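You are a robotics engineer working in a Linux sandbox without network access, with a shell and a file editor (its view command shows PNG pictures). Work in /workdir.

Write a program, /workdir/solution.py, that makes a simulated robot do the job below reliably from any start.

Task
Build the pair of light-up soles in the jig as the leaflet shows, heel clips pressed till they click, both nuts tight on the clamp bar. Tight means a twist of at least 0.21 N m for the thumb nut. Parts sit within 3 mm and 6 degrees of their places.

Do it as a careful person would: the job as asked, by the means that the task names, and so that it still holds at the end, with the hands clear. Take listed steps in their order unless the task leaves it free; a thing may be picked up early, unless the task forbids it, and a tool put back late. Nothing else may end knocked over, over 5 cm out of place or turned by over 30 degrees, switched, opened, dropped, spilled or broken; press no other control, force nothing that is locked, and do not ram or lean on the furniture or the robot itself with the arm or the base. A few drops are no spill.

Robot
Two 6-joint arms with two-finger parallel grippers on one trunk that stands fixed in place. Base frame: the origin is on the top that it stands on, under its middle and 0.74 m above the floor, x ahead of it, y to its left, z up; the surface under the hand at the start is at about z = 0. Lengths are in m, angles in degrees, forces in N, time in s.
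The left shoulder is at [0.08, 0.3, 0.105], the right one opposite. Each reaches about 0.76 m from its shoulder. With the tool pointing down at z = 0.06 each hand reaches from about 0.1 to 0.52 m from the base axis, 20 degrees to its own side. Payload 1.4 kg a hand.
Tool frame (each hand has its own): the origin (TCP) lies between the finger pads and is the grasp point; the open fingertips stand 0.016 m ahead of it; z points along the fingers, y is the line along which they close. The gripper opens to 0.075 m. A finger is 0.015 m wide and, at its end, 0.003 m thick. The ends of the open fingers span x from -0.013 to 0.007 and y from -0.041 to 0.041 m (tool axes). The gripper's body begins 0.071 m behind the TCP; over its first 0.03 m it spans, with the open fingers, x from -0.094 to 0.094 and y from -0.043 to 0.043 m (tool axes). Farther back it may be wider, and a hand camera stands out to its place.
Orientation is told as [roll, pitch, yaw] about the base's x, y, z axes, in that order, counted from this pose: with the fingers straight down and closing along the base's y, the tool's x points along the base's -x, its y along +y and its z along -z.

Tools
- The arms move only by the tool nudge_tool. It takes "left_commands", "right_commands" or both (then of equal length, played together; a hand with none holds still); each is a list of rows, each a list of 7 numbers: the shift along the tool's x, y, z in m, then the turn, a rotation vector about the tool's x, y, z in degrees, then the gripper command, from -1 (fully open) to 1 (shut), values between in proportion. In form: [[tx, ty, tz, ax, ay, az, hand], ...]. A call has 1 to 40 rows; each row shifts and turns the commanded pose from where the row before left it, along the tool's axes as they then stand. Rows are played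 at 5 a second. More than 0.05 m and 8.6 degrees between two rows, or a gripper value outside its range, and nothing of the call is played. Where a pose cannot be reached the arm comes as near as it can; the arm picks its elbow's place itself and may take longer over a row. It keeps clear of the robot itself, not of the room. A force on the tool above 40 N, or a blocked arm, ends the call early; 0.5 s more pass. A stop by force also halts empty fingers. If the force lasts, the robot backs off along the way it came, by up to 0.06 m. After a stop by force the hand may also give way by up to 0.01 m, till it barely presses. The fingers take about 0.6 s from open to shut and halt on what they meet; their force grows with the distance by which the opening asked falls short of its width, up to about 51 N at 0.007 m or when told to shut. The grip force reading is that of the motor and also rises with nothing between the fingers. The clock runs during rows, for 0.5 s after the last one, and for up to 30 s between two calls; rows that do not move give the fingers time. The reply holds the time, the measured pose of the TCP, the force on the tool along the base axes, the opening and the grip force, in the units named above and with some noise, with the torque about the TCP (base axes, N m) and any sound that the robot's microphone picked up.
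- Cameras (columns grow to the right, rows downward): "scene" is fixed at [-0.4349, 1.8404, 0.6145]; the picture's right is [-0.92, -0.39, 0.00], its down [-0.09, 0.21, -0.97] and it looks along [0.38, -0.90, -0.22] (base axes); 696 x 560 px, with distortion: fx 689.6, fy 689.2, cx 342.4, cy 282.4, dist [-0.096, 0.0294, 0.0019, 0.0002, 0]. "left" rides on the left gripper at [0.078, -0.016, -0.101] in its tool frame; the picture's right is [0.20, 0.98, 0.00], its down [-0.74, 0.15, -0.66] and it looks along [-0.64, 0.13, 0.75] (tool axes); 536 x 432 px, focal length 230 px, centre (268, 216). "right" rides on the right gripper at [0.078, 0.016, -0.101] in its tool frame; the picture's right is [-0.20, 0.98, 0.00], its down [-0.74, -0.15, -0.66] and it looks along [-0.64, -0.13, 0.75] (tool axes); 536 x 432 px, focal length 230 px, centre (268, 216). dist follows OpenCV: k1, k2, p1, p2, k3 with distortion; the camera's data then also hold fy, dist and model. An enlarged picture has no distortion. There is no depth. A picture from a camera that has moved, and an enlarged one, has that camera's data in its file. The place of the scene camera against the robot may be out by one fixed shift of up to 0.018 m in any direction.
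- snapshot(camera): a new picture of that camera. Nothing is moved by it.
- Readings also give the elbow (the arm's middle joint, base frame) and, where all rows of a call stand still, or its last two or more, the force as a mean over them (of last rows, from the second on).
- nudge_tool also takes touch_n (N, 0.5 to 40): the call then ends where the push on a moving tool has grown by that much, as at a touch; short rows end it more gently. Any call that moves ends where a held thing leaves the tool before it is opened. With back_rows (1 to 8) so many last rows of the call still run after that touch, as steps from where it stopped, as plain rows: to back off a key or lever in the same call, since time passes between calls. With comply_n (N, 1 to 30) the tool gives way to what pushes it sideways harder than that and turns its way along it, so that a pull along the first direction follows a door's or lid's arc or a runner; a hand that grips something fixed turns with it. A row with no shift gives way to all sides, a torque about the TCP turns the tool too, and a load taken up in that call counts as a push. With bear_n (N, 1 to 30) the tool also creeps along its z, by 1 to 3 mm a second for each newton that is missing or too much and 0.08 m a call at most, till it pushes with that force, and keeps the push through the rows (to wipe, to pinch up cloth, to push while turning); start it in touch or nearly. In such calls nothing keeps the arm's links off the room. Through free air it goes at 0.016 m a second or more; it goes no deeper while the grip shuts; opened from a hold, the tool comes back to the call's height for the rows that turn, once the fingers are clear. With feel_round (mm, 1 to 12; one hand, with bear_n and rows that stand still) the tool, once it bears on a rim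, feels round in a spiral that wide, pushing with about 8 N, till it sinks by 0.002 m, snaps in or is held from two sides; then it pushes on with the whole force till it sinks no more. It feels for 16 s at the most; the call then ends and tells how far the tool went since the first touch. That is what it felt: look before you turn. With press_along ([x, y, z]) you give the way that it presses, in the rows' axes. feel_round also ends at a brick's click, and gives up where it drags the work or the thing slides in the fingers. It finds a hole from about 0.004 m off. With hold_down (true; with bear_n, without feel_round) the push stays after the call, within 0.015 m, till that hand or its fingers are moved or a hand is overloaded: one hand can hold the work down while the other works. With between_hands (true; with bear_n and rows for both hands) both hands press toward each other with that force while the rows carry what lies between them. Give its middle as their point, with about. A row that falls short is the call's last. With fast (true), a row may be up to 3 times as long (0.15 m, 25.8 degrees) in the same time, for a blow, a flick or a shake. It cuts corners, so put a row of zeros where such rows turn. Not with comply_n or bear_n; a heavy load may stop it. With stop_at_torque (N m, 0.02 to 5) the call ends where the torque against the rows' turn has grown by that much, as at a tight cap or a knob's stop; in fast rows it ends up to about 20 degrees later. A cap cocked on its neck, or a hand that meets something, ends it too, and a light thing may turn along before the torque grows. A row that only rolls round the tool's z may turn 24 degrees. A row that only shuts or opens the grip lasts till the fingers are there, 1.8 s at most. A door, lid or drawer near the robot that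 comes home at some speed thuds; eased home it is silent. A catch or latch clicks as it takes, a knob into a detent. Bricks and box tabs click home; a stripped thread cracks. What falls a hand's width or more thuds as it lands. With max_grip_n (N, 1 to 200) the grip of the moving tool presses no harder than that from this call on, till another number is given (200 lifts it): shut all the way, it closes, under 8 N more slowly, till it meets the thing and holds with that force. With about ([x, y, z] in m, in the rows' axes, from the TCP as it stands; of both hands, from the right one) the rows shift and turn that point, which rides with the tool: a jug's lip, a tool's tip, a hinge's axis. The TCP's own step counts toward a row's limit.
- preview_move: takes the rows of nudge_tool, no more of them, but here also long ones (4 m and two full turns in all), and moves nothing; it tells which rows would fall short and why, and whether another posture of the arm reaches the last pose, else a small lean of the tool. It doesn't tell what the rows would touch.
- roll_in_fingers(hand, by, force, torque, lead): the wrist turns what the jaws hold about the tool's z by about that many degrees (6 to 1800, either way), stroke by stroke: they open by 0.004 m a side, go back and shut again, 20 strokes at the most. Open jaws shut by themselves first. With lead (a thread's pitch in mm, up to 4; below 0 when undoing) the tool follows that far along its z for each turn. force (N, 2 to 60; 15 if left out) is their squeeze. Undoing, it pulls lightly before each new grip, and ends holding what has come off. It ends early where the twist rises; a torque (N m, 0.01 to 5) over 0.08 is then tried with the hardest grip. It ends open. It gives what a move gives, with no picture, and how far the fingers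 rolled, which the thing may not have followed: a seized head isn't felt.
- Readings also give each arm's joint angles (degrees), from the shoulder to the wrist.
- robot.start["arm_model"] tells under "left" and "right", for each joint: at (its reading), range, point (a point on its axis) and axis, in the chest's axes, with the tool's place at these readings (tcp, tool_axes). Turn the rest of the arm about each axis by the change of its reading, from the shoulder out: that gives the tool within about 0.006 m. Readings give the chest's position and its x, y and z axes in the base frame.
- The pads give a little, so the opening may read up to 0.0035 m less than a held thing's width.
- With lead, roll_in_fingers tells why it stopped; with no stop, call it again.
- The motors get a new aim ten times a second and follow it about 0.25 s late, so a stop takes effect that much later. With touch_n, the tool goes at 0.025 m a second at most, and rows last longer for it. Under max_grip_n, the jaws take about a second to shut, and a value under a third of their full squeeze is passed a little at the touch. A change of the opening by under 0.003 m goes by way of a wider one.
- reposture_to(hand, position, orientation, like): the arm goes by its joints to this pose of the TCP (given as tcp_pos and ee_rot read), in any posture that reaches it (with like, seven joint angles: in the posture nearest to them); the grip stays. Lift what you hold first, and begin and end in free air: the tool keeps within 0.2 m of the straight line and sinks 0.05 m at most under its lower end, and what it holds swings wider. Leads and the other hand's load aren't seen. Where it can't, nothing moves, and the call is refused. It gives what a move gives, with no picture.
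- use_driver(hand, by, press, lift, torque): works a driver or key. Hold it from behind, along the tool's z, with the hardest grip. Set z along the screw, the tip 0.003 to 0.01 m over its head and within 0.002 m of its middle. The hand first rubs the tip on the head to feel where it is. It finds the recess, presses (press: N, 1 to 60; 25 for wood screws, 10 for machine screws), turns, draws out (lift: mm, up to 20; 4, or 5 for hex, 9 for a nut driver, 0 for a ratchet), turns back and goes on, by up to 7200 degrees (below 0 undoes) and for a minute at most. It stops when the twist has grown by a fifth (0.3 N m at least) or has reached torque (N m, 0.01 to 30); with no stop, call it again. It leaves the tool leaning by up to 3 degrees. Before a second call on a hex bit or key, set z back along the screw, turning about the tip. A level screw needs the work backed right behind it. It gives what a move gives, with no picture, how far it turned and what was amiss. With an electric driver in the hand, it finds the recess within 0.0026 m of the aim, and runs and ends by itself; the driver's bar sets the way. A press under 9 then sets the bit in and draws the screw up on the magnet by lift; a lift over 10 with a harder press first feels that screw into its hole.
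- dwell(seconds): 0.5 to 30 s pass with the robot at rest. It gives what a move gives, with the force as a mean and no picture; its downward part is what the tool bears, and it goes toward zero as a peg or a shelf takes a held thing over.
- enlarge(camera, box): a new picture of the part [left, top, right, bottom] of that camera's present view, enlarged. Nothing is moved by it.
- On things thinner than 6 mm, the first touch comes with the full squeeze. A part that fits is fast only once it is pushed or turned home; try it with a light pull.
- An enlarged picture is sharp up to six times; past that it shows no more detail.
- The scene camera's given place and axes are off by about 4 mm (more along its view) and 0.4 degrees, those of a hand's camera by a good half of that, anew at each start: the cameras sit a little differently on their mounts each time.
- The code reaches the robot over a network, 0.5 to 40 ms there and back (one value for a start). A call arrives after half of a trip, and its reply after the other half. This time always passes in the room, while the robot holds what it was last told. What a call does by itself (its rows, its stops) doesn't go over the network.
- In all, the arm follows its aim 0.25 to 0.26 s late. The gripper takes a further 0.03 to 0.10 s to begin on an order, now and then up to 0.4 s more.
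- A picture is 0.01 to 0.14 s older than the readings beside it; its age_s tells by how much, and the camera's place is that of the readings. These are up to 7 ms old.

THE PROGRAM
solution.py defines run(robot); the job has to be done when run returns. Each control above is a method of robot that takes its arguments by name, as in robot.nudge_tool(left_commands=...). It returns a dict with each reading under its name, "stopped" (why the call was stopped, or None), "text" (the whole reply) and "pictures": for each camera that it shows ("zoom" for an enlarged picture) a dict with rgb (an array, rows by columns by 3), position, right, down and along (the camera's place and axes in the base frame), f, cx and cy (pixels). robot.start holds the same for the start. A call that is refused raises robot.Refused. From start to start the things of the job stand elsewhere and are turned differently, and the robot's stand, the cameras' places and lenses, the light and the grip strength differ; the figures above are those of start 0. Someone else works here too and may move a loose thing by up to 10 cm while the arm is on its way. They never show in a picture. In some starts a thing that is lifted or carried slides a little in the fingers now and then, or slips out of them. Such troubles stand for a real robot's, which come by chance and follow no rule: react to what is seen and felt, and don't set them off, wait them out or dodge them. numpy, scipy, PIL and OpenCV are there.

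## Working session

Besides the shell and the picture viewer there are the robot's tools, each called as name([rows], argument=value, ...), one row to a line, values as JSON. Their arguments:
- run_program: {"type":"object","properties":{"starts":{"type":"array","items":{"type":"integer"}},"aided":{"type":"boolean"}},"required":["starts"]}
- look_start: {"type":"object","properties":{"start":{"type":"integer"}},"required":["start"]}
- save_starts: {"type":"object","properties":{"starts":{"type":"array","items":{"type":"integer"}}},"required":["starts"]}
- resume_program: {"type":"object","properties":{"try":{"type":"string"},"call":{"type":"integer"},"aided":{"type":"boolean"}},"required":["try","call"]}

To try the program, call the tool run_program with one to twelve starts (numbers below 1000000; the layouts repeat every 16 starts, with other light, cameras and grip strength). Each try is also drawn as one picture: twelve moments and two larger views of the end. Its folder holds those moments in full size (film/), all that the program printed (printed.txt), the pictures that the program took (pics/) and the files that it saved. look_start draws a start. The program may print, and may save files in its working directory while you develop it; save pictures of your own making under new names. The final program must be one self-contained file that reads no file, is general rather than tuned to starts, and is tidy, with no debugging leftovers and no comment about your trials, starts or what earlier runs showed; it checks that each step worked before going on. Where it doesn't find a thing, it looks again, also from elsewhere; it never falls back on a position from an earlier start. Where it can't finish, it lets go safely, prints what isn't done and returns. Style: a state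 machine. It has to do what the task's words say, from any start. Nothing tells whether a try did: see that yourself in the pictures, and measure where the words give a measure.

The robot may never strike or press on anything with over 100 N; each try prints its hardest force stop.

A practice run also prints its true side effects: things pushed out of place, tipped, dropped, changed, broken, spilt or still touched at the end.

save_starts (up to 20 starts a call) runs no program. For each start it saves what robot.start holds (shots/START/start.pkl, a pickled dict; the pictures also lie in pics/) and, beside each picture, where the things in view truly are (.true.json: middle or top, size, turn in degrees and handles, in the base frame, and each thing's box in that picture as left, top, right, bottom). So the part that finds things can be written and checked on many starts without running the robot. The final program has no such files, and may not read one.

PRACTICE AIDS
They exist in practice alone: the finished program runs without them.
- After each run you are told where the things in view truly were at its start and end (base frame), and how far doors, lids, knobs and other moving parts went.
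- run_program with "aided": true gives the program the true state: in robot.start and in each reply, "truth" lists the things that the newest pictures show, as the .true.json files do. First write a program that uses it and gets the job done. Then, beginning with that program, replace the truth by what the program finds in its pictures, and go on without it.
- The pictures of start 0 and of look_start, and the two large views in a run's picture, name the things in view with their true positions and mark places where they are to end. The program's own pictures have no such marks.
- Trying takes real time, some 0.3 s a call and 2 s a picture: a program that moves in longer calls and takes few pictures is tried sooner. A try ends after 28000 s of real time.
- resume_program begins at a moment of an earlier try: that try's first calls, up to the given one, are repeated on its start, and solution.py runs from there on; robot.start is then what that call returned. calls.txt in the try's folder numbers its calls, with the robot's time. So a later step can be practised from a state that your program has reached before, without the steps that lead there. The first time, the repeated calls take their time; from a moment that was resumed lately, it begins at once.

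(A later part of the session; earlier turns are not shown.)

```bash
cd /workdir; cat src/e_hand.py src/f_scene.py
```

```text
ONE_STEP = np.repeat([8 * MM, 4 * DEG], 3)
# Slices of a finger (mm): the way from its tip, how far it spreads along x, and its thickness.
FINGER = np.array([(0, 6, 3), (14, 19, 5.5), (27, 30, 7.6), (68, 70, 26), (80, 80, 30)])
BOB = np.array([0, -0.5, -1.2, 1.4, 0, 0]) * DEG


class Trouble(Exception):
    """A step did not work out; the state machine decides how to go on."""


def finger_sections(gap):
    """Corners of the slices of both fingers, from the tips back, in the grip frame."""
    return [np.array([[(x, side * (gap / MM / 2 + y), z) for x in (-5.8, far) for y in (-1, thick)]
                      for z, far, thick in FINGER]) * MM for side in (1, -1)]


@functools.lru_cache(maxsize=200)
def hand_points(gap):
    """Points spread over the outside of a hand and its camera, in the grip frame."""
    points, shares = [], np.linspace(0, 1, 8)[:, None, None]
    for slices in finger_sections(gap + 3 * MM):
        for low, high in zip(slices, slices[1:]):
            for corners in np.linspace(low, high, 3, endpoint=False):
                points += list(corners[:2] + shares * (corners[2:] - corners[:2]))
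    body = [(x, y, z) for x in (-10, 25, 60, 98) for y in (-65, -20, 20, 65) for z in (87, 160)]
    camera = [(x, y, z) for x, z in ((-97, 103), (-111, 121)) for y in (-42, -20, 0, 20, 42)]
    return np.vstack(points + [np.array(body + camera) * MM])


def told_pose(shot):
    axes = np.transpose([shot["right"], shot["down"], shot["along"]])
    return pose(nearest_rotation(axes), shot["position"])


class View:
    """Pictures that a hand took from one place."""

    def __init__(self, hand, joints):
        self.hand, self.joints, self.pictures = hand, joints, []

    @property
    def frame(self):
        return self.hand.calibration.true_frame(self.joints)

    @property
    def camera(self):
        return self.frame @ self.hand.mount


class Hand:
    """One arm with its gripper and camera. Poses given to it and by it are true ones."""

    def __init__(self, robot, name):
        self.robot, self.name, self.side = robot, name, 1 if name == "left" else -1
        self.linkage = Linkage(robot.start, name)
        self.calibration = Calibration(self.linkage)
        self.opening, self.bench = WIDE_OPEN, np.array([80.0, 120.0, 130.0])
        self.load = self.hold = None
        self.sounds = ""
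        self.read(robot.start)
        self.aim = self.reading
        self.mount = self.told_mount = inverse(self.reading) @ told_pose(robot.start["pictures"][name])

    def read(self, reply):
        angles = Rotation.from_euler("xyz", reply[self.name + "_ee_rot"], degrees=True)
        self.reading = pose(angles.as_matrix() @ TOOL_DOWN, reply[self.name + "_tcp_pos"]) @ GRIP
        self.joints = self.linkage.joints_at(self.reading)
        self.gap = reply[self.name + "_finger_gap"]
        self.force = np.array(reply[self.name + "_ft_force"])
        self.twist = reply[self.name + "_torque"][2]
        self.sounds += reply.get("heard") or ""
        return reply

    @property
    def frame(self):
        return self.calibration.true_frame(self.joints)

    @property
    def facing(self):
        """The yaw of the hand when its wrist is not rolled."""
        return self.joints[0] * self.linkage.senses[0]

    @property
    def foot(self):
        return apply(self.calibration.anchor, self.linkage.foot)

    def reading_for(self, frame):
        return self.linkage.chain(self.calibration.joints_for(frame))[0]

    def rows_to(self, aims):
        """The rows of a call that leads through some motor poses."""
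        rows, grip = [], np.clip(1 - 2 * self.opening / WIDE_OPEN, -1, 1)
        for before, aim in zip([self.aim] + aims, aims):
            step = GRIP @ inverse(before) @ aim @ inverse(GRIP)
            rows.append([float(value) for value in (*step[:3, 3], *turn_vector(step) / DEG, grip)])
        return {self.name + "_commands": rows}

    def play(self, aims, rest=0, heed=0.25, **options):
        """Sends the hand through motor poses in one call and gives the reply.

        The share `heed` of the hand's lag is put down to sag, and made up for in later moves.
        """
        reply = self.read(self.robot.nudge_tool(**self.rows_to(aims + aims[-1:] * rest), **options))
        self.aim = aims[-1]
        yielded = reply["stopped"] or "bear_n" in options
        if yielded or "out of reach" in reply["text"]:
            self.aim = self.reading
        elif not options:
            self.heed_lag(heed)
        return reply

    def heed_lag(self, share):
        self.aim = moved(self.aim, share * difference(self.aim, self.reading))

    def follow(self, path, pace, rest):
        """Plays a dense path of motor poses, easing in and out, at `pace` metres a row."""
        steps = np.array([difference(a, b) for a, b in zip(path, path[1:])])
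        lengths = np.maximum(np.linalg.norm(steps[:, :3], axis=1) / pace,
                             np.linalg.norm(steps[:, 3:], axis=1) / min(7 * DEG, pace * 4))
        marks = np.r_[0, np.cumsum(lengths + 1e-9)]
        count = int(marks[-1] * 1.2) + 2
        speeds = np.minimum(np.minimum(np.arange(count), np.arange(count)[::-1]) + 0.7, 2.5)
        speeds = np.ones(count) if count < 14 else speeds
        aims = []
        for mark in np.cumsum(speeds) / speeds.sum() * marks[-1]:
            i = min(np.searchsorted(marks, mark) - 1, len(steps) - 1)
            aims.append(moved(path[i], steps[i] * (mark - marks[i]) / (marks[i + 1] - marks[i])))
        for first in range(0, count, 36):
            reply = self.play(aims[first:first + 36], rest if first + 36 >= count else 0)
            if reply["stopped"]:
                raise Trouble(f"the {self.name} arm was stopped: {reply['stopped']}")
        if not self.is_near(path[-1]) and np.linalg.norm(self.force) < 8:
            miss = difference(self.reading, path[-1]).clip(-2 * ONE_STEP, 2 * ONE_STEP)
            self.play([moved(self.aim, miss / 2), moved(self.aim, miss)], rest=2)
        if not self.is_near(path[-1]):
            raise Trouble(f"the {self.name} arm did not get to its goal")

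    def is_near(self, aim):
        miss = difference(aim, self.reading)
        return np.linalg.norm(miss[:3]) < 15 * MM and np.linalg.norm(miss[3:]) < 7 * DEG

    def travel(self, *frames, pace=30 * MM, rest=2):
        """Goes through poses by even turns of the joints."""
        joints, path = self.linkage.joints_at(self.aim), [self.aim]
        for frame in frames:
            goal = self.calibration.joints_for(frame)
            count = int(np.abs(goal - joints).max() / (4 * DEG)) + 1
            path += [self.linkage.chain(joints + (goal - joints) * (i + 1) / count)[0]
                     for i in range(count)]
            joints = goal
        self.follow(path, pace, rest)

    def slide(self, *frames, pace=12 * MM, rest=1):
        """Goes through poses on straight lines."""
        self.follow([self.aim] + [self.reading_for(frame) for frame in frames], pace, rest)

    def settle(self, frame, level, height, angle=0.5 * DEG, tries=6):
        """Edges the hand to a pose, asking less with each try.

        Each step is a small bob, so that the joints always stop on the same side of their friction.
        """
        for leeway in 1 + np.arange(tries) / 5:
            miss = difference(self.frame, frame)
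            errors = np.linalg.norm(miss[:2]), abs(miss[2]), np.linalg.norm(miss[3:])
            if np.all(errors < leeway * np.array([level, height, angle])):
                self.heed_lag(0.4)
                return
            aim = moved(self.aim, 0.8 * miss.clip(-ONE_STEP, ONE_STEP))
            joints = self.linkage.joints_at(aim)
            bob = [self.linkage.chain(joints + share * BOB)[0] for share in (1, 1, 0.5)]
            self.play(bob + [aim], rest=1, heed=0)

    def press(self, force, rows=4, **options):
        """Lets the hand creep along its fingers till it bears on something."""
        for _ in range(4):
            reply = self.play([self.aim] * rows, bear_n=force, **options)
            if reply["stopped"]:
                raise Trouble(f"the {self.name} arm was stopped: {reply['stopped']}")
            if options or self.force @ self.reading[:3, 2] > 0.5 * force:
                break
        return reply

    def wiggle(self, radius, sway, force):
        """Bears on something and circles once, so that a part on a rim finds its way in."""
        angles = np.pi + np.arange(9) * np.pi / 4
        steps = [[radius * np.cos(a), radius * np.sin(a), 0, 0, 0, sway * np.sin(2 * a)] for a in angles]
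        self.play([moved(self.aim, step) for step in steps] + [self.aim], bear_n=force)

    def roll_to(self, yaw, centre, step, **options):
        """Rolls about an upright axis, `step` a row. Tells whether the call was stopped."""
        sweep = wrap(yaw - self.facing) - wrap(yaw_of(self.frame) - self.facing)
        shares = np.linspace(1, 0, int(abs(sweep) / step) + 2)[1:37]
        aims = [self.reading_for(flat_pose(*centre, yaw - share * sweep)) for share in shares]
        return bool(self.play(aims, **options)["stopped"])

    def release(self, gap):
        """Takes the weight off the load and lets go of it."""
        self.play([self.aim @ flat_pose(0, 0, 2 * MM)])
        self.open(gap)
        self.load = None

    def open(self, gap):
        self.opening = min(gap, WIDE_OPEN)
        self.play([self.aim] * 2)

    def shut(self, force=200):
        self.opening = 0.0
        self.play([self.aim] * 2, max_grip_n=force)

    def picture(self, shot):
        picture = Picture(shot, self.bench)
        to_camera = inverse(self.mount)
        for slices in finger_sections(self.gap):
            for low, high in zip(slices, slices[1:]):
                picture.cover(apply(to_camera, np.vstack([low, high])), 0.006)
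        body = [(x, y, z) for x in (-14, 100) for y in (-75, 75) for z in (75, 120)]
        picture.cover(apply(to_camera, np.array(body) * MM), 0.01)
        return picture

    def view(self):
        shot = self.robot.snapshot(camera=self.name)["pictures"][self.name]
        colour = bench_colour(shot["rgb"])
        self.bench = self.bench if colour is None else colour
        view = View(self, self.linkage.joints_at(told_pose(shot) @ inverse(self.told_mount)))
        view.pictures.append(self.picture(shot))
        return view

    def enlarge(self, view, points):
        """Adds an enlarged picture of some points to a view that was just taken."""
        wide = view.pictures[0]
        pixels = wide.project(apply(inverse(view.camera), points)).clip(0, wide.size)
        size = wide.size * np.clip(((np.ptp(pixels, axis=0) + 24) / wide.size).max(), 0.2, 1)
        corner = np.clip((pixels.min(0) + pixels.max(0) - size) / 2, 0, wide.size - size)
        box = [int(value) for value in (*corner, *(corner + size))]
        view.pictures.append(
            self.picture(self.robot.enlarge(camera=self.name, box=box)["pictures"]["zoom"]))

    def find_mount(self, views):
        """Learns where the camera truly sits from where it sees the open fingers."""
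        pivot, steps = inverse(self.told_mount), []
        for view in views:
            picture = copy.copy(view.pictures[0])
            picture.free = np.ones_like(picture.free)
            fit = fit_edges([picture], [(SHAPES["fingers", 0], pivot)], pivot,
                            [3 * MM] * 3 + [0.15 * DEG] * 3, 5 * MM)
            steps.append(np.r_[fit.support, fit.step])
        best = sorted(steps, key=lambda step: -step[0])[:max(3, len(steps) // 3)]
        self.mount = inverse(pivot @ moved(np.eye(4), np.median(best, 0)[1:]))

    def polar(self, swing, reach, height, lean=0.0):
        """A pose given from the arm's foot; `swing` counts outward, away from the other arm."""
        return (flat_pose(*self.foot, self.side * swing)
                @ pose(turn([0, -lean, 0]), (reach, 0, height)))

    def clears_itself(self, frame):
        """Whether the hand can come down to a pose without meeting its own arm."""
        if np.linalg.norm((frame @ [0, 0, 0.13, 1])[:2] - self.foot[:2]) > 0.19:
            return True
        outside = shifted(frame, unit((frame[:3, 3] - self.foot) * [1, 1, 0]) * 0.1)
        frames = [outside, frame @ flat_pose(0, 0, 45 * MM), shifted(frame, -3 * MM * frame[:3, 0]), frame]
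        rows = self.rows_to([self.reading_for(frame) for frame in frames])
        return "robot's body" not in self.robot.preview_move(**rows)["text"]

    def within_reach(self, frame):
        """The pose, leant and rolled back as little as the joints' limits ask for."""
        outward = unit((frame[:3, 3] - self.foot) * [1, 1, 0])
        roll = self.linkage.solve(frame)[0][5] * self.linkage.senses[5]
        for rolled in (frame, frame @ flat_pose(0, 0, 0, np.clip(roll, -100 * DEG, 100 * DEG) - roll)):
            leant = np.array([moved(rolled, np.r_[0, 0, 0, np.cross(outward, UP) * lean])
                              for lean in sorted(np.arange(-20, 50, 2) * DEG, key=abs)])
            reached = self.calibration.room(leant) > 1.5 * DEG
            if reached.any():
                return leant[reached.argmax()]
        raise Trouble(f"the {self.name} arm cannot reach {frame[:3, 3].round(2)}")

    def outline(self):
        """Points on the hand and on what it holds, in the grip frame."""
        points = hand_points(round(max(self.gap, self.opening), 3))
        if self.load is None:
            return points
        edges = self.load.shape.edges[::4, :3] * [MM, MM, 0]
        return np.vstack([points, apply(self.hold, edges)])

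    def raised(self, frame, height):
        """The pose drawn back along the fingers till hand and load are at a height."""
        for _ in range(2):
            rise = max(0.0, height - apply(frame, self.outline())[:, 2].min())
            frame = self.within_reach(shifted(frame, frame[:3, 2] * rise / frame[2, 2]))
        return frame

    def drawn_in(self, frame):
        outward = (frame[:3, 3] - self.foot) * [1, 1, 0]
        return self.within_reach(shifted(frame, unit(outward) * min(0, 0.3 - np.linalg.norm(outward))))

    def swept(self, frames):
        """Points that hand and load pass on the way through some poses."""
        joints = [self.linkage.solve(inverse(self.calibration.anchor) @ frame)[0] for frame in frames]
        path = [self.calibration.anchor @ self.linkage.chain(between)[0]
                for start, end in zip(joints, joints[1:])
                for between in np.linspace(start, end, int(np.abs(end - start).max() / (2 * DEG)) + 2)]
        outline = self.outline()
        return np.vstack([apply(frame, outline) for frame in path])


# ------------------------------------------------------------------------------------ the bench

STAND_TOP = 18 * MM
SOLES = ("outsole", "midsole", "insole")
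SYMMETRY = {"light module": np.pi, "arch shank": np.pi, "gel pad": np.pi, "clamp bar": np.pi,
            "thumb nut": 10 * DEG}
COUNTS = {"jig": 1, "outsole": 2, "midsole": 2, "insole": 2, "clamp bar": 1, "light module": 2,
          "arch shank": 2, "gel pad": 2, "heel clip": 2, "thumb nut": 2}
SIGHTINGS = {"outsole": 3, "midsole": 3, "clamp bar": 2, "jig": 4, "insole": 1, "heel clip": 1,
             "gel pad": 1, "light module": 1, "arch shank": 1, "thumb nut": 1}


class Thing:
    """A part or the jig. Once a part is built in, it has a `base` and a `seat`: its pose on it."""

    def __init__(self, name, side, frame, merit=0.0):
        self.name, self.side, self.frame, self.merit = name, side, frame, merit
        self.shape, self.lies_level = SHAPES[name, side], True
        self.base = self.seat = None
        self.failures = collections.Counter()

    def corners(self, frame=None):
        outline = self.shape.outline * MM
        points = [np.c_[outline, np.full(len(outline), z)] for z in (0, self.shape.height)]
        return apply(self.frame if frame is None else frame, np.vstack(points))

    def distance(self, point):
        return np.linalg.norm(self.frame[:2, 3] - point[:2])

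    def matches(self, other):
        turned = wrap(yaw_of(self.frame) - yaw_of(other.frame), SYMMETRY.get(self.name, 2 * np.pi))
        return (self.name, self.side) == (other.name, other.side) and abs(turned) < 20 * DEG


def sides_of(name):
    return (1, -1) if name in SOLES else (0,)


def level_of(name, frame):
    """The height of what a loose thing lies on."""
    return STAND_TOP if name == "insole" and frame[2, 3] > STAND_TOP / 2 else 0.0


def shown_share(view, thing):
    points = apply(inverse(view.camera) @ thing.frame, thing.shape.edges[:, :3] * MM)
    return view.pictures[0].shows(view.pictures[0].project(points)).mean()


def is_above_bench(view, thing, seen):
    return -5 * MM < thing.corners(view.frame @ seen)[:, 2].min() < STUD_TOP * MM


def measure(view, thing, reach, shifts=()):
    """Fits a loose thing to a view, starting from its pose; gives the fit and the pose seen."""
    tilt = np.clip(2 * np.sqrt(view.hand.calibration.spread[3, 3]), 1.5 * DEG, 4 * DEG)
    tilt = tilt if thing.lies_level else 10 * DEG
    start = inverse(view.camera) @ thing.frame
    doubt = [10 * MM, 10 * MM, 0.15 * tilt - 2 * MM, tilt, tilt, 8 * DEG]
    fit = fit_with_care(view.pictures, [(thing.shape, start)], start, doubt, reach, shifts=shifts)
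    return fit, view.hand.mount @ fit.frame


def measure_askew(view, thing):
    """As `measure`, for a part that may have come to lie tilted on something."""
    start, doubt = inverse(view.camera) @ thing.frame, np.repeat([12 * MM, 15 * DEG], 3)
    fits = [fit_edges(view.pictures, [(thing.shape, start)], start, doubt, 3 * MM + thing.shape.radius / 15,
                      start=[0, 0, 0, roll * DEG, pitch * DEG, 0])
            for roll, pitch in ((0, 0), (22, 0), (-22, 0), (0, 12), (0, -12))]
    fit = max(fits, key=lambda fit: fit.support)
    return fit, view.hand.mount @ fit.frame


def take_in(view, thing, fit, seen):
    """Lets a thing that lies level teach the arm, and notes where it is."""
    calibration, level = view.hand.calibration, level_of(thing.name, view.frame @ seen)
    thing.lies_level = calibration.learn(view.joints, seen, fit.spread, level, thing)
    thing.frame = calibration.place(thing, level) if thing.lies_level else view.frame @ seen
    thing.merit = fit.support


def recognise(view, name, centre, leeway, level, askew, sides=None, axis=None):
    """The best sighting (thing, fit, pose seen) of a kind of thing near a point, or None."""
    picture, camera, trials = view.pictures[0], view.camera, []
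    period = SYMMETRY.get(name, 2 * np.pi)
    for side in sides or sides_of(name):
        shape = SHAPES[name, side]
        step = np.clip(7 * MM / shape.radius, 3 * DEG, 10 * DEG)
        angles = np.arange(0, period, step)
        if axis is not None:
            angles = angles[np.abs(wrap(angles - axis, np.pi)) < 13 * DEG]
        matches = match_outline(picture, camera, shape, centre, level, leeway, angles)
        score, frame = max(matches, key=lambda match: match[0])
        trials.append((score, side, frame))
        turned = [match for match in matches if abs(wrap(yaw_of(match[1]) - yaw_of(frame))) > 2]
        if turned and (name in SOLES or name == "jig"):
            score, frame = max(turned, key=lambda match: match[0])
            trials.append((score, side, frame))
    sightings = []
    for score, side, frame in trials:
        thing = Thing(name, side, frame)
        if score > 0.25 and shown_share(view, thing) > 0.5:
            fit, seen = measure(view, thing, 7 * MM if thing.shape.radius > 50 * MM else 3 * MM)
            if 0.45 < fit.support < 0.93:
                thing.frame = flat_pose(*(view.frame @ seen)[:2, 3], level, yaw_of(view.frame @ seen))
                fit, seen = max((fit, seen), measure(view, thing, 4 * MM), key=lambda pair: pair[0].support)
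            sightings.append((thing, fit, seen))
            if askew and fit.support < 0.94:
                tilted, seen = measure_askew(view, thing)
                if tilted.support > max(fit.support + 0.04, 0.85) and is_above_bench(view, thing, seen):
                    sightings.append((thing, tilted, seen))
    best = max(sightings, key=lambda sighting: sighting[1].support, default=None)
    return best if best and best[1].support > 0.7 else None


def rim_of(pixels):
    """The pixels that lie just around a patch."""
    return (pixels[:, None] + 2 * np.array([(1, 1), (1, -1), (-1, 1), (-1, -1)])).reshape(-1, 2)


def candidates(view, name, level, bench_around):
    """Where a kind of thing may lie in a view: distance, middle and direction of its length."""
    picture, camera, shape = view.pictures[0], view.camera, SHAPES[name, sides_of(name)[0]]
    height = level + shape.height * 0.7
    for pixels, around in blobs(picture, shape.colour):
        points = on_plane(picture, camera, pixels[::1 + len(pixels) // 3000], height)[:, :2]
        centre, size, angle = cv2.minAreaRect(points.astype(np.float32))
        distance = np.linalg.norm(centre - camera[:2, 3])
        fits = 1.1 < max(size) / shape.radius < 2.4 + 20 * MM / shape.radius
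        whole, large = picture.shows(rim_of(pixels), 1).all(), shape.radius > 50 * MM
        if distance < 0.42 and fits and around >= bench_around and (whole or large):
            slender = large and max(size) > 1.7 * min(size) and name != "jig"
            axis = (angle + 90 * (size[1] > size[0])) * DEG if slender else None
            yield distance + 0.2 * (not whole), np.array(centre), axis


def find_all(views, name, repeats, level, askew=False):
    """The things of a kind that some views show, each measured in the best few of them.

    With `askew` they may also lie tilted, and on other things than the bench.
    """
    shape, things, tried = SHAPES[name, sides_of(name)[0]], [], []
    near = min(shape.radius + 10 * MM, 35 * MM)
    ranked = [(*candidate, view) for view in views
              for candidate in candidates(view, name, level, 0.0 if askew else 0.25)]
    for _, centre, axis, view in sorted(ranked, key=lambda candidate: candidate[0]):
        tries = [found for place, found in tried if np.linalg.norm(place - centre) < near]
        if sum(tries) >= repeats or len(tries) >= repeats + 3:
            continue
        sighting = recognise(view, name, centre, max(10 * MM, shape.radius / 2), level, askew,
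                             axis=axis)
        tried.append((centre, bool(sighting)))
        if sighting:
            thing, fit, seen = sighting
            thing.frame = view.frame @ seen
            known = next((other for other in things if other.distance(thing.frame[:3, 3]) < near), None)
            if known is None:
                take_in(view, thing, fit, seen)
                things.append(thing)
            elif known.matches(thing):
                view.hand.calibration.learn(view.joints, seen, fit.spread, level, known)
                known.merit = max(known.merit, fit.support)
            elif fit.support > known.merit:
                take_in(view, thing, fit, seen)
                things[things.index(known)] = thing
    return things
```

```bash
cd /workdir; cat src/g_bench.py src/h_plan.py
```

```text
def join_worlds(hand, own, common):
    """Shifts and turns one arm's world so that its things fall on those the other arm saw."""
    pairs = [(thing, other) for thing in own for other in common
             if thing.matches(other) and thing.distance(other.frame[:3, 3]) < 50 * MM
             and thing.lies_level and other.lies_level]
    if len(pairs) < 2:
        return
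    source, goal = (np.array([complex(*pair[k].frame[:2, 3]) for pair in pairs]) for k in (0, 1))
    weights = np.ones(len(pairs))
    for _ in range(5):
        start, end = np.average(source, weights=weights), np.average(goal, weights=weights)
        spin = unit_phase(np.sum(weights * (goal - end) * np.conj(source - start)) + 0.003)
        weights = 1 / (1 + (np.abs(end + spin * (source - start) - goal) / (3 * MM)) ** 2)
    shift = end - spin * start
    hand.calibration.anchor = flat_pose(shift.real, shift.imag, 0, np.angle(spin))
    for thing in own:
        thing.frame = hand.calibration.anchor @ thing.frame


def unit_phase(number):
    return number / abs(number)


class Bench:
    """The things of the job and a height map of what else stands on the bench."""
    CELL, CORNER, CELLS = 3 * MM, np.array([-0.05, -1.05]), (310, 700)
    CLUTTER, LEAFLET_SLOPE, LEAFLET_TOP = 50 * MM, 1.5, 0.26

    def __init__(self, things, views):
        self.things = things
        self.jig = next(thing for thing in things if thing.name == "jig")
        grid = self.CORNER + np.stack(np.indices(self.CELLS), -1) * self.CELL
        hidden = np.ones(self.CELLS, np.uint8)
        for view in views:
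            picture = view.pictures[0]
            points = apply(inverse(view.camera), np.dstack([grid, np.zeros(self.CELLS)]))
            pixels = picture.project(points).clip(-99, 9000).astype(np.float32)
            bare = cv2.erode(picture.bare & picture.free, np.ones((3, 3)))
            close = (points[..., 2] > 0.03) & (np.linalg.norm(points, axis=2) < 0.55)
            hidden[close & (cv2.remap(bare, pixels, None, cv2.INTER_NEAREST) > 0)] = 0
        for thing in things:
            self.paint(hidden, thing.corners(), 0, margin=12 * MM)
        hidden = cv2.morphologyEx(hidden, cv2.MORPH_OPEN, np.ones((3, 3)))
        self.fixed = hidden.astype(np.float32) * self.CLUTTER
        behind = grid - self.jig.frame[:2, 3]
        sheet = cv2.morphologyEx(hidden, cv2.MORPH_OPEN, np.ones((21, 21)))
        sheet = cv2.dilate(sheet, np.ones((13, 13))) & hidden
        sheet &= (behind[..., 0] > 0.1) & (np.abs(behind[..., 1]) < 0.35)
        depth = np.cumsum(np.maximum.accumulate(sheet), 0) * self.CELL
        slope = np.minimum(depth * self.LEAFLET_SLOPE + 4 * MM, self.LEAFLET_TOP)
        self.fixed = np.where(depth > 0, slope, self.fixed).astype(np.float32)
        for thing in things:
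            self.note_stand(thing)

    def note_stand(self, thing):
        if thing.lies_level and level_of(thing.name, thing.frame) > 0:
            self.paint(self.fixed, thing.corners(), STAND_TOP - 3 * MM, margin=6 * MM)

    def add(self, thing):
        """Takes in a part that was found later on, and may have been charted as clutter."""
        cleared = self.fixed.copy()
        self.paint(cleared, thing.corners(), 0, margin=25 * MM)
        self.fixed = np.where(self.fixed == np.float32(self.CLUTTER), cleared, self.fixed)
        self.things.append(thing)
        self.note_stand(thing)

    def paint(self, chart, points, value, margin=0.0):
        cells = (points[:, 1::-1] - self.CORNER[::-1]) / self.CELL
        hull = cv2.convexHull(cells.round().astype(np.int32))
        cv2.fillConvexPoly(chart, hull, float(value))
        cv2.polylines(chart, [hull], True, float(value), max(1, int(2 * margin / self.CELL)))

    def heights(self, without=None, margin=0.0):
        """How high things stand over each cell."""
        chart, slabs = self.fixed.copy(), []
        for thing in self.things:
            if thing is not without:
                slabs += [apply(thing.frame, np.c_[loop, np.full(len(loop), top)] * MM)
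                          for loop, _, top in thing.shape.layers]
        for slab in sorted(slabs, key=lambda slab: slab[:, 2].max()):
            self.paint(chart, slab, slab[:, 2].max(), margin)
        return np.maximum(chart, self.fixed)

    def look_up(self, chart, points):
        cells = ((points[..., :2] - self.CORNER) / self.CELL).round().astype(int)
        cells = cells.clip(0, np.array(self.CELLS) - 1)
        return chart[cells[..., 0], cells[..., 1]]

    def headroom(self, chart, points):
        """How far the lowest of some points stays above what stands under it."""
        return (points[..., 2] - self.look_up(chart, points)).min(-1)

    def elbow_room(self, chart):
        """For each cell the distance to the nearest one that is not bare bench."""
        return cv2.distanceTransform((chart <= 0).astype(np.uint8), cv2.DIST_L2, 3) * self.CELL


# -------------------------------------------------------------------------------------- grasps

BAR_GRIP = 56.0


class Grasp:
    """A way to hold a part: the grip frame in the part's frame.

    A `fine` grasp is good for fitting the part; the others serve only to bring it nearer.
    """

    def __init__(self, place, yaw, lean, width, fine, cost):
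        x, y, height = place
        if height > 0:
            height = max(height, 2.5 + 5.5 * abs(np.sin(lean)))
        self.frame = flat_pose(x * MM, y * MM, height * MM, yaw) @ pose(turn([0, -lean, 0]))
        self.width, self.fine, self.label = width * MM, fine, (x, y, yaw)
        self.cost = cost + (lean / (12 * DEG)) ** 2 + 2 * (lean != 0)

    def fits(self, gap):
        """Whether shut fingers with this gap can be holding the part."""
        return max(self.width - 7 * MM, 0.5 * MM) < gap < self.width + 5 * MM

    def fouls(self, shape):
        """Whether the fingers would meet the part anywhere but where they are to hold it."""
        x, y, z = (apply(inverse(self.frame), shape.edges[:, :3] * MM) / MM).T
        far, thick = (np.interp(z, FINGER[:, 0], FINGER[:, k]) for k in (1, 2))
        aside = np.abs(y) - self.width / MM / 2
        return np.any((z > -1) & (x > -7) & (x < far + 2) & (aside > 4.5) & (aside < thick + 9))

    def hand_frame(self, frame, gap=0.0):
        """The hand's pose for a part at `frame`, with the fingertips clear of the bench.

        The hand follows a part's tilt only by a third, and reaches down to its lower side.
        """
        aligned = frame @ self.frame
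        hand = moved(aligned, np.r_[0, 0, 0, 2 / 3 * np.cross(frame[:3, 2], UP)])
        height = hand[2, 3] - self.width / 2 * (abs(aligned[2, 1]) - abs(hand[2, 1]))
        lowest = 0.6 * MM + 6 * MM * abs(hand[2, 0]) + gap / 2 * abs(hand[2, 1])
        return pose(hand[:3, :3], (*hand[:2, 3], max(height, lowest)))


def breadth(outline, yaw, offset=0.0):
    """Where fingers that close across `yaw`, `offset` off the middle, meet an outline."""
    ends = np.vstack([outline, outline[:1]]) @ turn([0, 0, yaw])[:2, :2]
    dense = np.vstack([np.linspace(a, b, int(np.linalg.norm(b - a)) + 2) for a, b in zip(ends, ends[1:])])
    across = dense[np.abs(dense[:, 0] - offset) < 5.5, 1]
    return turn([0, 0, yaw])[:2, :2] @ [offset, (across.max() + across.min()) / 2], np.ptp(across)


def grasps_of(name, side):
    outline, grasps = SHAPES[name, side].outline, []

    def add(point, height, yaw, width, fine, cost, steepest):
        for lean in np.r_[0, -10, -20, -28, 8:steepest + 1:4] * DEG:
            grasps.append(Grasp((*point, height), yaw, lean, width, fine and lean == 0, cost))

    def add_pinches(loop, wall, height, cost, steepest):
        for at, along in loop:
            middle = at + wall / 2 * np.array([-along[1], along[0]])
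            for way in (1, -1):
                add(middle, height, np.arctan2(*way * along[::-1]), wall, False, cost, steepest)

    tangents = list(zip(outline, unit(np.gradient(outline, axis=0))))
    if name in SOLES:
        height = {"outsole": 3.0, "midsole": 10.0, "insole": 0.0}[name]
        for offset, yaw in itertools.product((-18, -52, 5), (0, np.pi)):
            point, width = breadth(outline, 0, offset)
            add(point, height, yaw, width, offset == -18, 4 * (offset != -18), 28)
        point, width = breadth(outline, 0, -18)
        wall = {"outsole": 2.6, "midsole": 19.5}.get(name)
        for yaw, flank in itertools.product((0, np.pi), (1, -1) if wall else ()):
            add(point + [0, flank * (width - wall) / 2], height + 2.5, yaw, wall, False, 6, 28)
        if name == "outsole":
            add_pinches(tangents[1::22], wall, height + 2.5, 9, 12)
    elif name == "clamp bar":
        for yaw in (0, np.pi):
            add((-BAR_GRIP * np.cos(yaw), 0), 3.0, yaw, breadth(outline, 0)[1], True, 0, 20)
            for offset in (0, BAR_GRIP * np.cos(yaw), 90, -90):
                add((offset, 0), 3.0, yaw, breadth(outline, 0)[1], False, abs(offset) / 15, 20)
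    elif name == "heel clip":
        point, width = breadth(outline, 0, 12)
        for yaw in (0, np.pi):
            add(point, 7.0, yaw, width, True, 0, 48)
        add_pinches(tangents[6:len(outline) // 2 - 5:3], 2.8, 11.0, 3, 48)
    else:
        for yaw in np.arange(0, 360, 10) * DEG:
            askew = 0 if name == "thumb nut" else abs(wrap(yaw, np.pi / 2)) / DEG
            width = breadth(outline, yaw)[1]
            add((0, 0), 5.5, yaw, width, askew < 1, (askew > 1) * 2 + askew / 6 + width / 10, 48)
    return [grasp for grasp in grasps if not grasp.fouls(SHAPES[name, side])]


GRASPS = {key: grasps_of(*key) for key in SHAPES if key[0] not in ("jig", "fingers")}


class Move:
    """One hand takes a part with a grasp and puts it at `goal`: its seat or a spot on the bench.

    `slack` is how far the fingertips may be kept from their depth by what lies around the part.
    """

    def __init__(self, hand, thing, grasp, gap, slack, cost):
        self.hand, self.thing, self.grasp = hand, thing, grasp
        self.gap, self.slack, self.cost = gap, slack, cost
        self.goal = self.base = self.seat = None
        self.final = self.on_stud = False

    @property
    def grip_frame(self):
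        return self.grasp.hand_frame(self.thing.frame, self.gap)


class Planner:
    """Chooses the hand, the grasp and, where one move is not enough, a spot to set a part down."""
    BACK_OFF = pose(None, (0, 0, 18 * MM))

    def __init__(self, bench, hands, main):
        self.bench, self.hands, self.main = bench, hands, main

    def room(self, hand, frames):
        room = hand.calibration.room
        return np.minimum(room(frames), room(frames @ self.BACK_OFF))

    def free_gap(self, chart, frame, grasp, slack=0.0):
        """How wide the fingers may open around a part without touching anything; or None."""
        for spare in (18 * MM, 12 * MM, 8 * MM):
            gap = min(grasp.width + spare, WIDE_OPEN)
            points = np.maximum(hand_points(gap), [-1, -1, slack])
            points = np.vstack([points, points + [0, 0, 25 * MM], points + [0, 0, 50 * MM]])
            if self.bench.headroom(chart, apply(grasp.hand_frame(frame, gap), points)) > 0:
                return gap
        return None

    def picks(self, hand, thing, chart, grasps, slack=0.0):
        """The moves that can begin with one of these grasps, the easiest first."""
        frames = np.array([grasp.hand_frame(thing.frame) for grasp in grasps])
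        moves = []
        for grasp, room in zip(grasps, self.room(hand, frames)):
            gap = self.free_gap(chart, thing.frame, grasp, slack) if room > 1 * DEG else None
            if gap:
                tight = max(0, 16 - (gap - grasp.width) / MM) / 2 + max(0, 4 - room / DEG)
                cost = grasp.cost + tight + 6 * thing.failures[hand.name, grasp.label]
                moves.append(Move(hand, thing, grasp, gap, slack, cost))
        moves = sorted(moves, key=lambda move: move.cost)
        able = (move for move in moves if hand.clears_itself(move.grip_frame))
        return list(itertools.islice(able, 40))

    def fitting_grasps(self, thing, seat):
        """The fine grasps with which the main hand can put a part on its seat, and in what pose."""
        period, options = SYMMETRY.get(thing.name, 2 * np.pi), []
        goals = np.array([seat @ flat_pose(0, 0, 0, yaw) for yaw in np.arange(0, 6.28, period)])
        for grasp in GRASPS[thing.name, thing.side]:
            if grasp.fine:
                frames = goals @ grasp.frame
                roll = np.abs(self.main.linkage.solve(frames)[0][:, 5])
                room = self.room(self.main, frames)
                strain = roll + 12 * np.maximum(0, 7 * DEG - room)
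                strain[(room <= 0) | (roll > 112 * DEG)] = np.inf
                if strain.min() < np.inf:
                    options.append((grasp, goals[strain.argmin()]))
        if not options:
            raise Trouble(f"no hand reaches the place of the {thing.name}")
        return options

    def spots(self, thing, chart):
        """Poses on bare bench where a part has room, with what speaks against each."""
        space = self.bench.elbow_room(chart)
        centres = np.stack(np.meshgrid(np.arange(0.14, 0.56, 0.016), np.arange(-0.7, 0.71, 0.016)), -1)
        centres = centres[self.bench.look_up(space, centres) > 22 * MM]
        for hand in self.hands:
            centres = centres[np.linalg.norm(centres - hand.foot[:2], axis=1) > 0.2]
        outline = cv2.convexHull((thing.shape.outline * MM).astype(np.float32))[:, 0]
        outline = outline[::1 + len(outline) // 24]
        frames, costs = [], []
        for yaw in np.arange(0, 2 * np.pi, 15 * DEG):
            frame = flat_pose(0, 0, 0, yaw)
            spare = self.bench.look_up(space, centres[:, None] + outline @ frame[:2, :2].T).min(1)
            fits = spare > 8 * MM
            frames.append(np.tile(frame, (fits.sum(), 1, 1)))
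            frames[-1][:, :2, 3] = centres[fits]
            costs.append(np.maximum(0, 30 - spare[fits] / MM) / 5)
        return np.concatenate(frames), np.concatenate(costs)

    def set_down(self, moves, options):
        """The best of some moves, bound for a spot from which the main hand can take the part on."""
        chart = self.bench.heights(without=moves[0].thing)
        spots, costs = self.spots(moves[0].thing, chart)
        onward = [grasp for grasp, _ in options][::1 + len(options) // 5]
        handy = np.array([self.room(self.main, spots @ grasp.frame) > 5 * DEG for grasp in onward])
        middle = np.array([self.bench.jig.frame[0, 3], 0.25 * self.main.foot[1]])
        distances = np.linalg.norm(spots[:, :2, 3] - middle, axis=1)
        costs = costs + np.where(handy.any(0), 6 * distances, 100 + 66 * distances)

        def is_free(spot, grasp):
            return self.free_gap(chart, spot, grasp) is not None

        choices = []
        for move in moves:
            reached = np.flatnonzero(self.room(move.hand, spots @ move.grasp.frame) > 4 * DEG)
            for i in reached[np.argsort(costs[reached])][:600:3]:
                next_grasps = [grasp for grasp, able in zip(onward, handy[:, i]) if able]
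                if is_free(spots[i], move.grasp) and (
                        not next_grasps or any(is_free(spots[i], grasp) for grasp in next_grasps)):
                    move.goal, move.final = spots[i], False
                    choices.append((move.cost + costs[i], move))
                    break
        if not choices:
            raise Trouble(f"there is no room to set the {moves[0].thing.name} down")
        return min(choices, key=lambda choice: choice[0])[1]

    def plan(self, thing, place):
        """The next move that brings a loose part to its place, or nearer to it."""
        chart = self.bench.heights(without=thing)
        options = self.fitting_grasps(thing, place)
        direct = self.picks(self.main, thing, chart, [grasp for grasp, _ in options])
        if (direct and thing.failures[self.main.name, direct[0].grasp.label] < 2
                and tilt_of(thing.frame) < 5 * DEG):
            direct[0].goal, direct[0].final = dict(options)[direct[0].grasp], True
            return direct[0]
        moves = []
        for slack in np.array([0, 4, 9, 16]) * MM:
            for hand in self.hands:
                picks = self.picks(hand, thing, chart, GRASPS[thing.name, thing.side], slack)
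                moves += picks[:6] + picks[6::4]
            if any(not thing.failures[move.hand.name, move.grasp.label] for move in moves):
                break
        if not moves:
            raise Trouble(f"no hand can take the {thing.name} from where it lies")
        return self.set_down(moves, options)
```

```bash
cd /workdir; sed -n 1,300p src/i_job.py
```

```text
# ------------------------------------------------------------------------------------- the job

ORDER = ("outsole", "midsole", "light module", "gel pad", "arch shank", "heel clip", "insole",
         "clamp bar", "thumb nut")
STEPS = [(name, side) for name in ORDER for side in ((0,) if name == "clamp bar" else (1, -1))]
# Heights over a part's seat (mm): where it meets the rim, and under which it has gone in.
ENTRY = {"outsole": (12, 1.5), "midsole": (8, 1.2), "light module": (12, 9.8), "gel pad": (12, 9.8),
         "arch shank": (12, 9.8), "heel clip": (8, 4), "insole": (4, 2.7),
         "clamp bar": (STUD_TOP - POST_TOP, 2), "thumb nut": (16, 11.5)}
SWAY = {"outsole": 1, "midsole": 1, "insole": 1, "clamp bar": 0.7}
SUPPORT = {"outsole": 0.9, "midsole": 0.9, "arch shank": 0.55, "thumb nut": 0.5}
TAMP_AT = {"outsole": (0, 0, 3), "midsole": (14, 0, 20), "insole": (10, 0, 4)}
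GAUGED = ("outsole", "midsole", "clamp bar")
NUT_GAP = 43 * MM
TIGHT = 0.4
MOST_TRIES = 16
SURVEY = ((0.15, 0.11, range(75, -61, -45)), (0.23, 0.14, range(-60, 71, 26)),
          (0.33, 0.12, range(80, -61, -20)), (0.44, 0.15, range(-60, 81, 20)))
SECOND_SURVEY = ((0.18, 0.12, range(88, -61, -29)), (0.28, 0.11, range(-50, 91, 20)),
                 (0.39, 0.11, range(90, -51, -20)), (0.49, 0.12, range(-50, 71, 20)))


def stations_of(rings):
    return [(swing * DEG, reach, height) for reach, height, swings in rings for swing in swings]


class Pecks:
    """Tracks where a seat may truly be, in the hand's axes, around the place where it is seen."""
    OFFSETS = np.stack(np.meshgrid(*[np.linspace(-4, 4, 25) * MM] * 2), -1).reshape(-1, 2)

    def __init__(self):
        self.belief = np.exp(-0.5 * np.sum((self.OFFSETS / [1.3 * MM, 1.1 * MM]) ** 2, 1))

    def chance(self, offset):
        return 0.8 * np.exp(-(np.linalg.norm(self.OFFSETS - offset, axis=1) / (1.3 * MM)) ** 4)

    def best(self):
        return max(self.OFFSETS, key=lambda offset: self.belief @ self.chance(offset))

    def rule_out(self, offset):
        self.belief *= 1 - self.chance(offset)


class Job:
    """The state machine. Each state is a method that returns the name of the next one."""

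    def __init__(self, robot):
        self.robot, self.hands = robot, [Hand(robot, name) for name in HANDS]
        self.bench = self.main = self.planner = self.move = self.busy = self.lost = None
        self.built, self.tries, self.state = {}, collections.Counter(), "survey"
        self.tamped = False

    def advance(self):
        """Runs the present state and gives the next one."""
        try:
            return getattr(self, self.state)()
        except (Trouble, self.robot.Refused) as trouble:
            print(f"{self.state}: {trouble}")
            self.tries[self.step] += 1
            if self.state in ("give_up", "finish"):
                return None
            return "recover" if self.tries[self.step] < MOST_TRIES else "give_up"

    @property
    def step(self):
        return next((step for step in STEPS if step not in self.built), None)

    def seat_of(self, name, side):
        """What a part rests on, and the part's pose on it."""
        jig = self.bench.jig
        if name == "outsole":
            return jig, flat_pose(0, side * SLOT * MM, (PLATE_TOP + 0.3) * MM)
        if name == "clamp bar":
            return jig, flat_pose(STUD[0] * MM, 0, POST_TOP * MM, np.pi / 2)
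        if name == "thumb nut":
            return jig, flat_pose(STUD[0] * MM, side * STUD[1] * MM, BAR_TOP * MM)
        if name == "midsole":
            return self.built["outsole", side], flat_pose(0, 0, 3.2 * MM)
        if name in POCKETS:
            place = (POCKETS[name][0], -0.5 * side, MIDSOLE_TOP - 12)
        else:
            place = (0, 0, MIDSOLE_TOP) if name == "insole" else (-66.2, -0.45 * side, MIDSOLE_TOP - 7.3)
        return self.built["midsole", side], pose(None, np.array(place) * MM)

    # ------------------------------------------------------------------------------- moving about

    def park(self, hand):
        goal = hand.within_reach(hand.polar(60 * DEG, 0.2, 0.15))
        self.go(hand, goal) if self.bench else hand.travel(goal)

    def use(self, hand):
        """Gets the other hand out of the way."""
        if self.busy not in (None, hand):
            self.park(self.busy)
        self.busy = hand

    def go(self, hand, goal):
        """Takes the lowest way to a pose that keeps hand and load clear of everything."""
        chart, routes = self.bench.heights(hand.load, margin=12 * MM), []
        for height in np.array([45, 65, 85, 110]) * MM:
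            start, end = hand.raised(hand.frame, height), hand.raised(goal, height)
            for route in ([start, end], [start, hand.drawn_in(start), hand.drawn_in(end), end]):
                routes.append((self.bench.headroom(chart, hand.swept(route)), route))
            if max(room for room, _ in routes) > 15 * MM:
                break
        route = max(routes, key=lambda entry: min(entry[0], 15 * MM))[1]
        hand.travel(*route, goal)

    def back_off(self, hand, distance):
        hand.slide(hand.within_reach(hand.frame @ flat_pose(0, 0, distance)), pace=8 * MM)

    # ------------------------------------------------------------------------------------ looking

    def look(self, hand, points):
        view = hand.view()
        hand.enlarge(view, points)
        return view

    def sweep(self, hand, stations):
        """Takes a picture from each of some places over the bench."""
        views = []
        for station in stations:
            goal = hand.within_reach(hand.polar(*station))
            if not self.bench:
                hand.travel(goal, pace=40 * MM)
            elif self.bench.headroom(self.bench.heights(), apply(goal, hand.outline())) > 10 * MM:
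                self.go(hand, goal)
            views.append(hand.view())
        return views

    def lookouts(self):
        """Hands, with places to look from: around a lost part first, then over the whole bench."""
        hands = self.hands
        if self.lost:
            hands = sorted(hands, key=lambda hand: self.lost.distance(hand.foot))
            x, y, _ = self.lost.frame[:3, 3] - hands[0].foot
            swing, reach = hands[0].side * np.arctan2(y, x), np.hypot(x, y)
            for ahead, asides in ((0.0, [0]), (-0.08, [-0.07, 0.07]), (0.05, [0.08, -0.08])):
                yield hands[0], [(swing + aside / reach, np.clip(reach + ahead, 0.15, 0.49), 0.11)
                                 for aside in asides]
        for hand in hands:
            yield hand, stations_of(SECOND_SURVEY)

    def gauge_load(self, view):
        """Measures how the part sits in the fingers."""
        hand, to_camera = view.hand, inverse(view.hand.mount)
        fit = fit_with_care(view.pictures, [(hand.load.shape, to_camera @ hand.hold)], to_camera,
                            [5 * MM, 1 * MM, 1.2 * MM, 1 * DEG, 4 * DEG, 2 * DEG], 3 * MM,
                            shifts=[(slid, 0) for slid in (0, 3, -3, 6, -6, 9, -9)])
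        if fit.support < 0.65:
            raise Trouble(f"the {hand.load.name} does not sit right in the fingers")
        hand.hold = hand.mount @ fit.frame @ hand.hold

    def gauge(self, view, things, doubt, reach, shifts=()):
        """Fits things in the jig as one, minding what hides them.

        Gives the fit and the pose in which the first of them is seen.
        """
        hand, to_camera = view.hand, inverse(view.camera)
        bodies = [(thing.shape, to_camera @ thing.frame) for thing in things]
        others = [(other.shape, to_camera @ other.frame) for other in self.bench.things
                  if other not in (*things, hand.load) and other.distance(self.bench.jig.frame[:3, 3]) < 0.25]
        if hand.load:
            others.append((hand.load.shape, inverse(hand.mount) @ hand.hold))
        fit = fit_with_care(view.pictures, bodies, bodies[0][1],
                            np.array(doubt) * ([MM] * 3 + [DEG] * 3), reach, others, shifts)
        return fit, view.camera @ fit.frame

    def restack(self):
        for thing in self.built.values():
            thing.frame = thing.base.frame @ thing.seat

    def gauge_jig(self, view):
        """Measures where the jig stands as seen from here."""
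        jig = self.bench.jig
        stack = [thing for thing in self.built.values() if thing.name in GAUGED]
        fit, frame = self.gauge(view, [jig] + stack, [3, 3, 1.5, 0.4, 0.4, 0.6], 5 * MM)
        if fit.support < 0.6:
            raise Trouble("the jig does not look as it should")
        seen = inverse(view.frame) @ frame
        view.hand.calibration.learn(view.joints, seen, fit.spread, 0.0, jig)
        jig.frame = view.frame @ seen
        self.restack()

    def gauge_part(self, view, thing):
        """Measures where a built-in part lies within its play."""
        fit, frame = self.gauge(view, [thing], [1.5, 1.5, 0.4, 0.2, 0.2, 1.5], 3 * MM)
        if fit.support < 0.6:
            raise Trouble(f"the {thing.name} in the jig does not look as it should")
        self.note_seat(thing, frame)

    def note_seat(self, thing, frame):
        seat = inverse(thing.base.frame) @ frame
        thing.seat = flat_pose(*seat[:2, 3], thing.seat[2, 3], yaw_of(seat))
        self.restack()

    def gauge_base(self, view):
        self.gauge_jig(view)
        if self.move.base.name == "midsole" and self.move.thing.name != "insole":
            self.gauge_part(view, self.move.base)

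    def spot(self, view, thing):
        """Measures a loose part anew where it is expected. Tells whether it is there."""
        fit, seen = measure(view, thing, 5 * MM, NEARBY)
        if fit.support < 0.9:
            second = recognise(view, thing.name, thing.frame[:2, 3], 15 * MM, thing.frame[2, 3],
                               True, (thing.side,))
            if second and second[1].support > fit.support:
                _, fit, seen = second
        if fit.support < 0.75:
            return False
        take_in(view, thing, fit, seen)
        view.hand.calibration.forget(thing)
        return True

    # --------------------------------------------------------------------------- states: fetching

    def survey(self):
        """Each hand looks the bench over, finds the parts and learns its own errors from them."""
        for hand in self.hands:
            self.park(hand)
        views, found = {}, {}
        for hand in self.hands:
            views[hand] = self.sweep(hand, stations_of(SURVEY))
            hand.travel(hand.drawn_in(hand.frame))
            self.park(hand)
            hand.find_mount(views[hand])
            found[hand] = [thing for name, repeats in SIGHTINGS.items() for thing in
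                           find_all(views[hand], name, repeats, STAND_TOP * (name == "insole"))]
            for thing in found[hand]:
                if thing.lies_level:
                    thing.frame = hand.calibration.place(thing, thing.frame[2, 3])
            for landmark in list(hand.calibration.landmarks):
                if landmark.name != "jig":
                    hand.calibration.forget(landmark)
        jigs = [(thing.distance(hand.foot), i) for i, hand in enumerate(self.hands)
                for thing in found[hand] if thing.name == "jig"]
        if not jigs:
            raise Trouble("the jig is nowhere to be seen")
        self.main, helper = self.hands[min(jigs)[1]], self.hands[1 - min(jigs)[1]]
        join_worlds(helper, found[helper], found[self.main])
        things = []
        sightings = [(thing.merit - thing.distance(hand.foot), thing)
                     for hand in self.hands for thing in found[hand]]
        for _, thing in sorted(sightings, key=lambda sighting: -sighting[0]):
            kin = [other for other in things if other.name == thing.name]
            if len(kin) < COUNTS[thing.name] and all(
                    other.distance(thing.frame[:3, 3]) > 25 * MM for other in kin):
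                things.append(thing)
        self.bench = Bench(things, sum(views.values(), []))
        self.planner = Planner(self.bench, [self.main, helper], self.main)
        return "choose"

    def choose(self):
        """Picks the part for the next step and plans its move."""
        if self.step is None:
            return "finish"
        self.tries[self.step] += 1
        if self.tries[self.step] > MOST_TRIES:
            return "give_up"
        name, side = self.step
        base, seat = self.seat_of(name, side)
        place, self.move = base.frame @ seat, None
        loose = [thing for thing in self.bench.things
                 if thing.name == name and thing.base is None and thing.side in (0, side)]
        if self.lost or not loose:
            return "search"
        thing = min(loose, key=lambda thing: thing.distance(place[:3, 3]))
        self.move = self.planner.plan(thing, place)
        self.move.base, self.move.seat = base, inverse(base.frame) @ self.move.goal
        return "approach"

    def search(self):
        """Looks for a part that was moved, has slipped from the fingers or was overlooked."""
        name, side = self.step
        kin = [thing for thing in self.bench.things if thing.name == name and thing is not self.lost]
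        for hand, stations in self.lookouts():
            self.use(hand)
            hand.opening = WIDE_OPEN
            views, found = self.sweep(hand, stations), []
            for level in (0.0, STAND_TOP, 2 * STAND_TOP):
                found += find_all(views, name, 1, level, askew=True)
            for thing in found:
                hand.calibration.forget(thing)
            found = [thing for thing in found if thing.side in (0, side)
                     and all(other.distance(thing.frame[:3, 3]) > 20 * MM for other in kin)]
            if found:
                best = max(found, key=lambda thing: thing.merit + 0.05 * thing.lies_level)
                if self.lost:
                    self.bench.things.remove(self.lost)
                    if best.distance(self.lost.frame[:3, 3]) < 10 * MM:
                        best.failures = self.lost.failures
                self.bench.add(best)
                self.lost = None
                return "choose"
        self.tries[self.step] += MOST_TRIES // 2
        raise Trouble(f"the {name} is nowhere to be seen")
```

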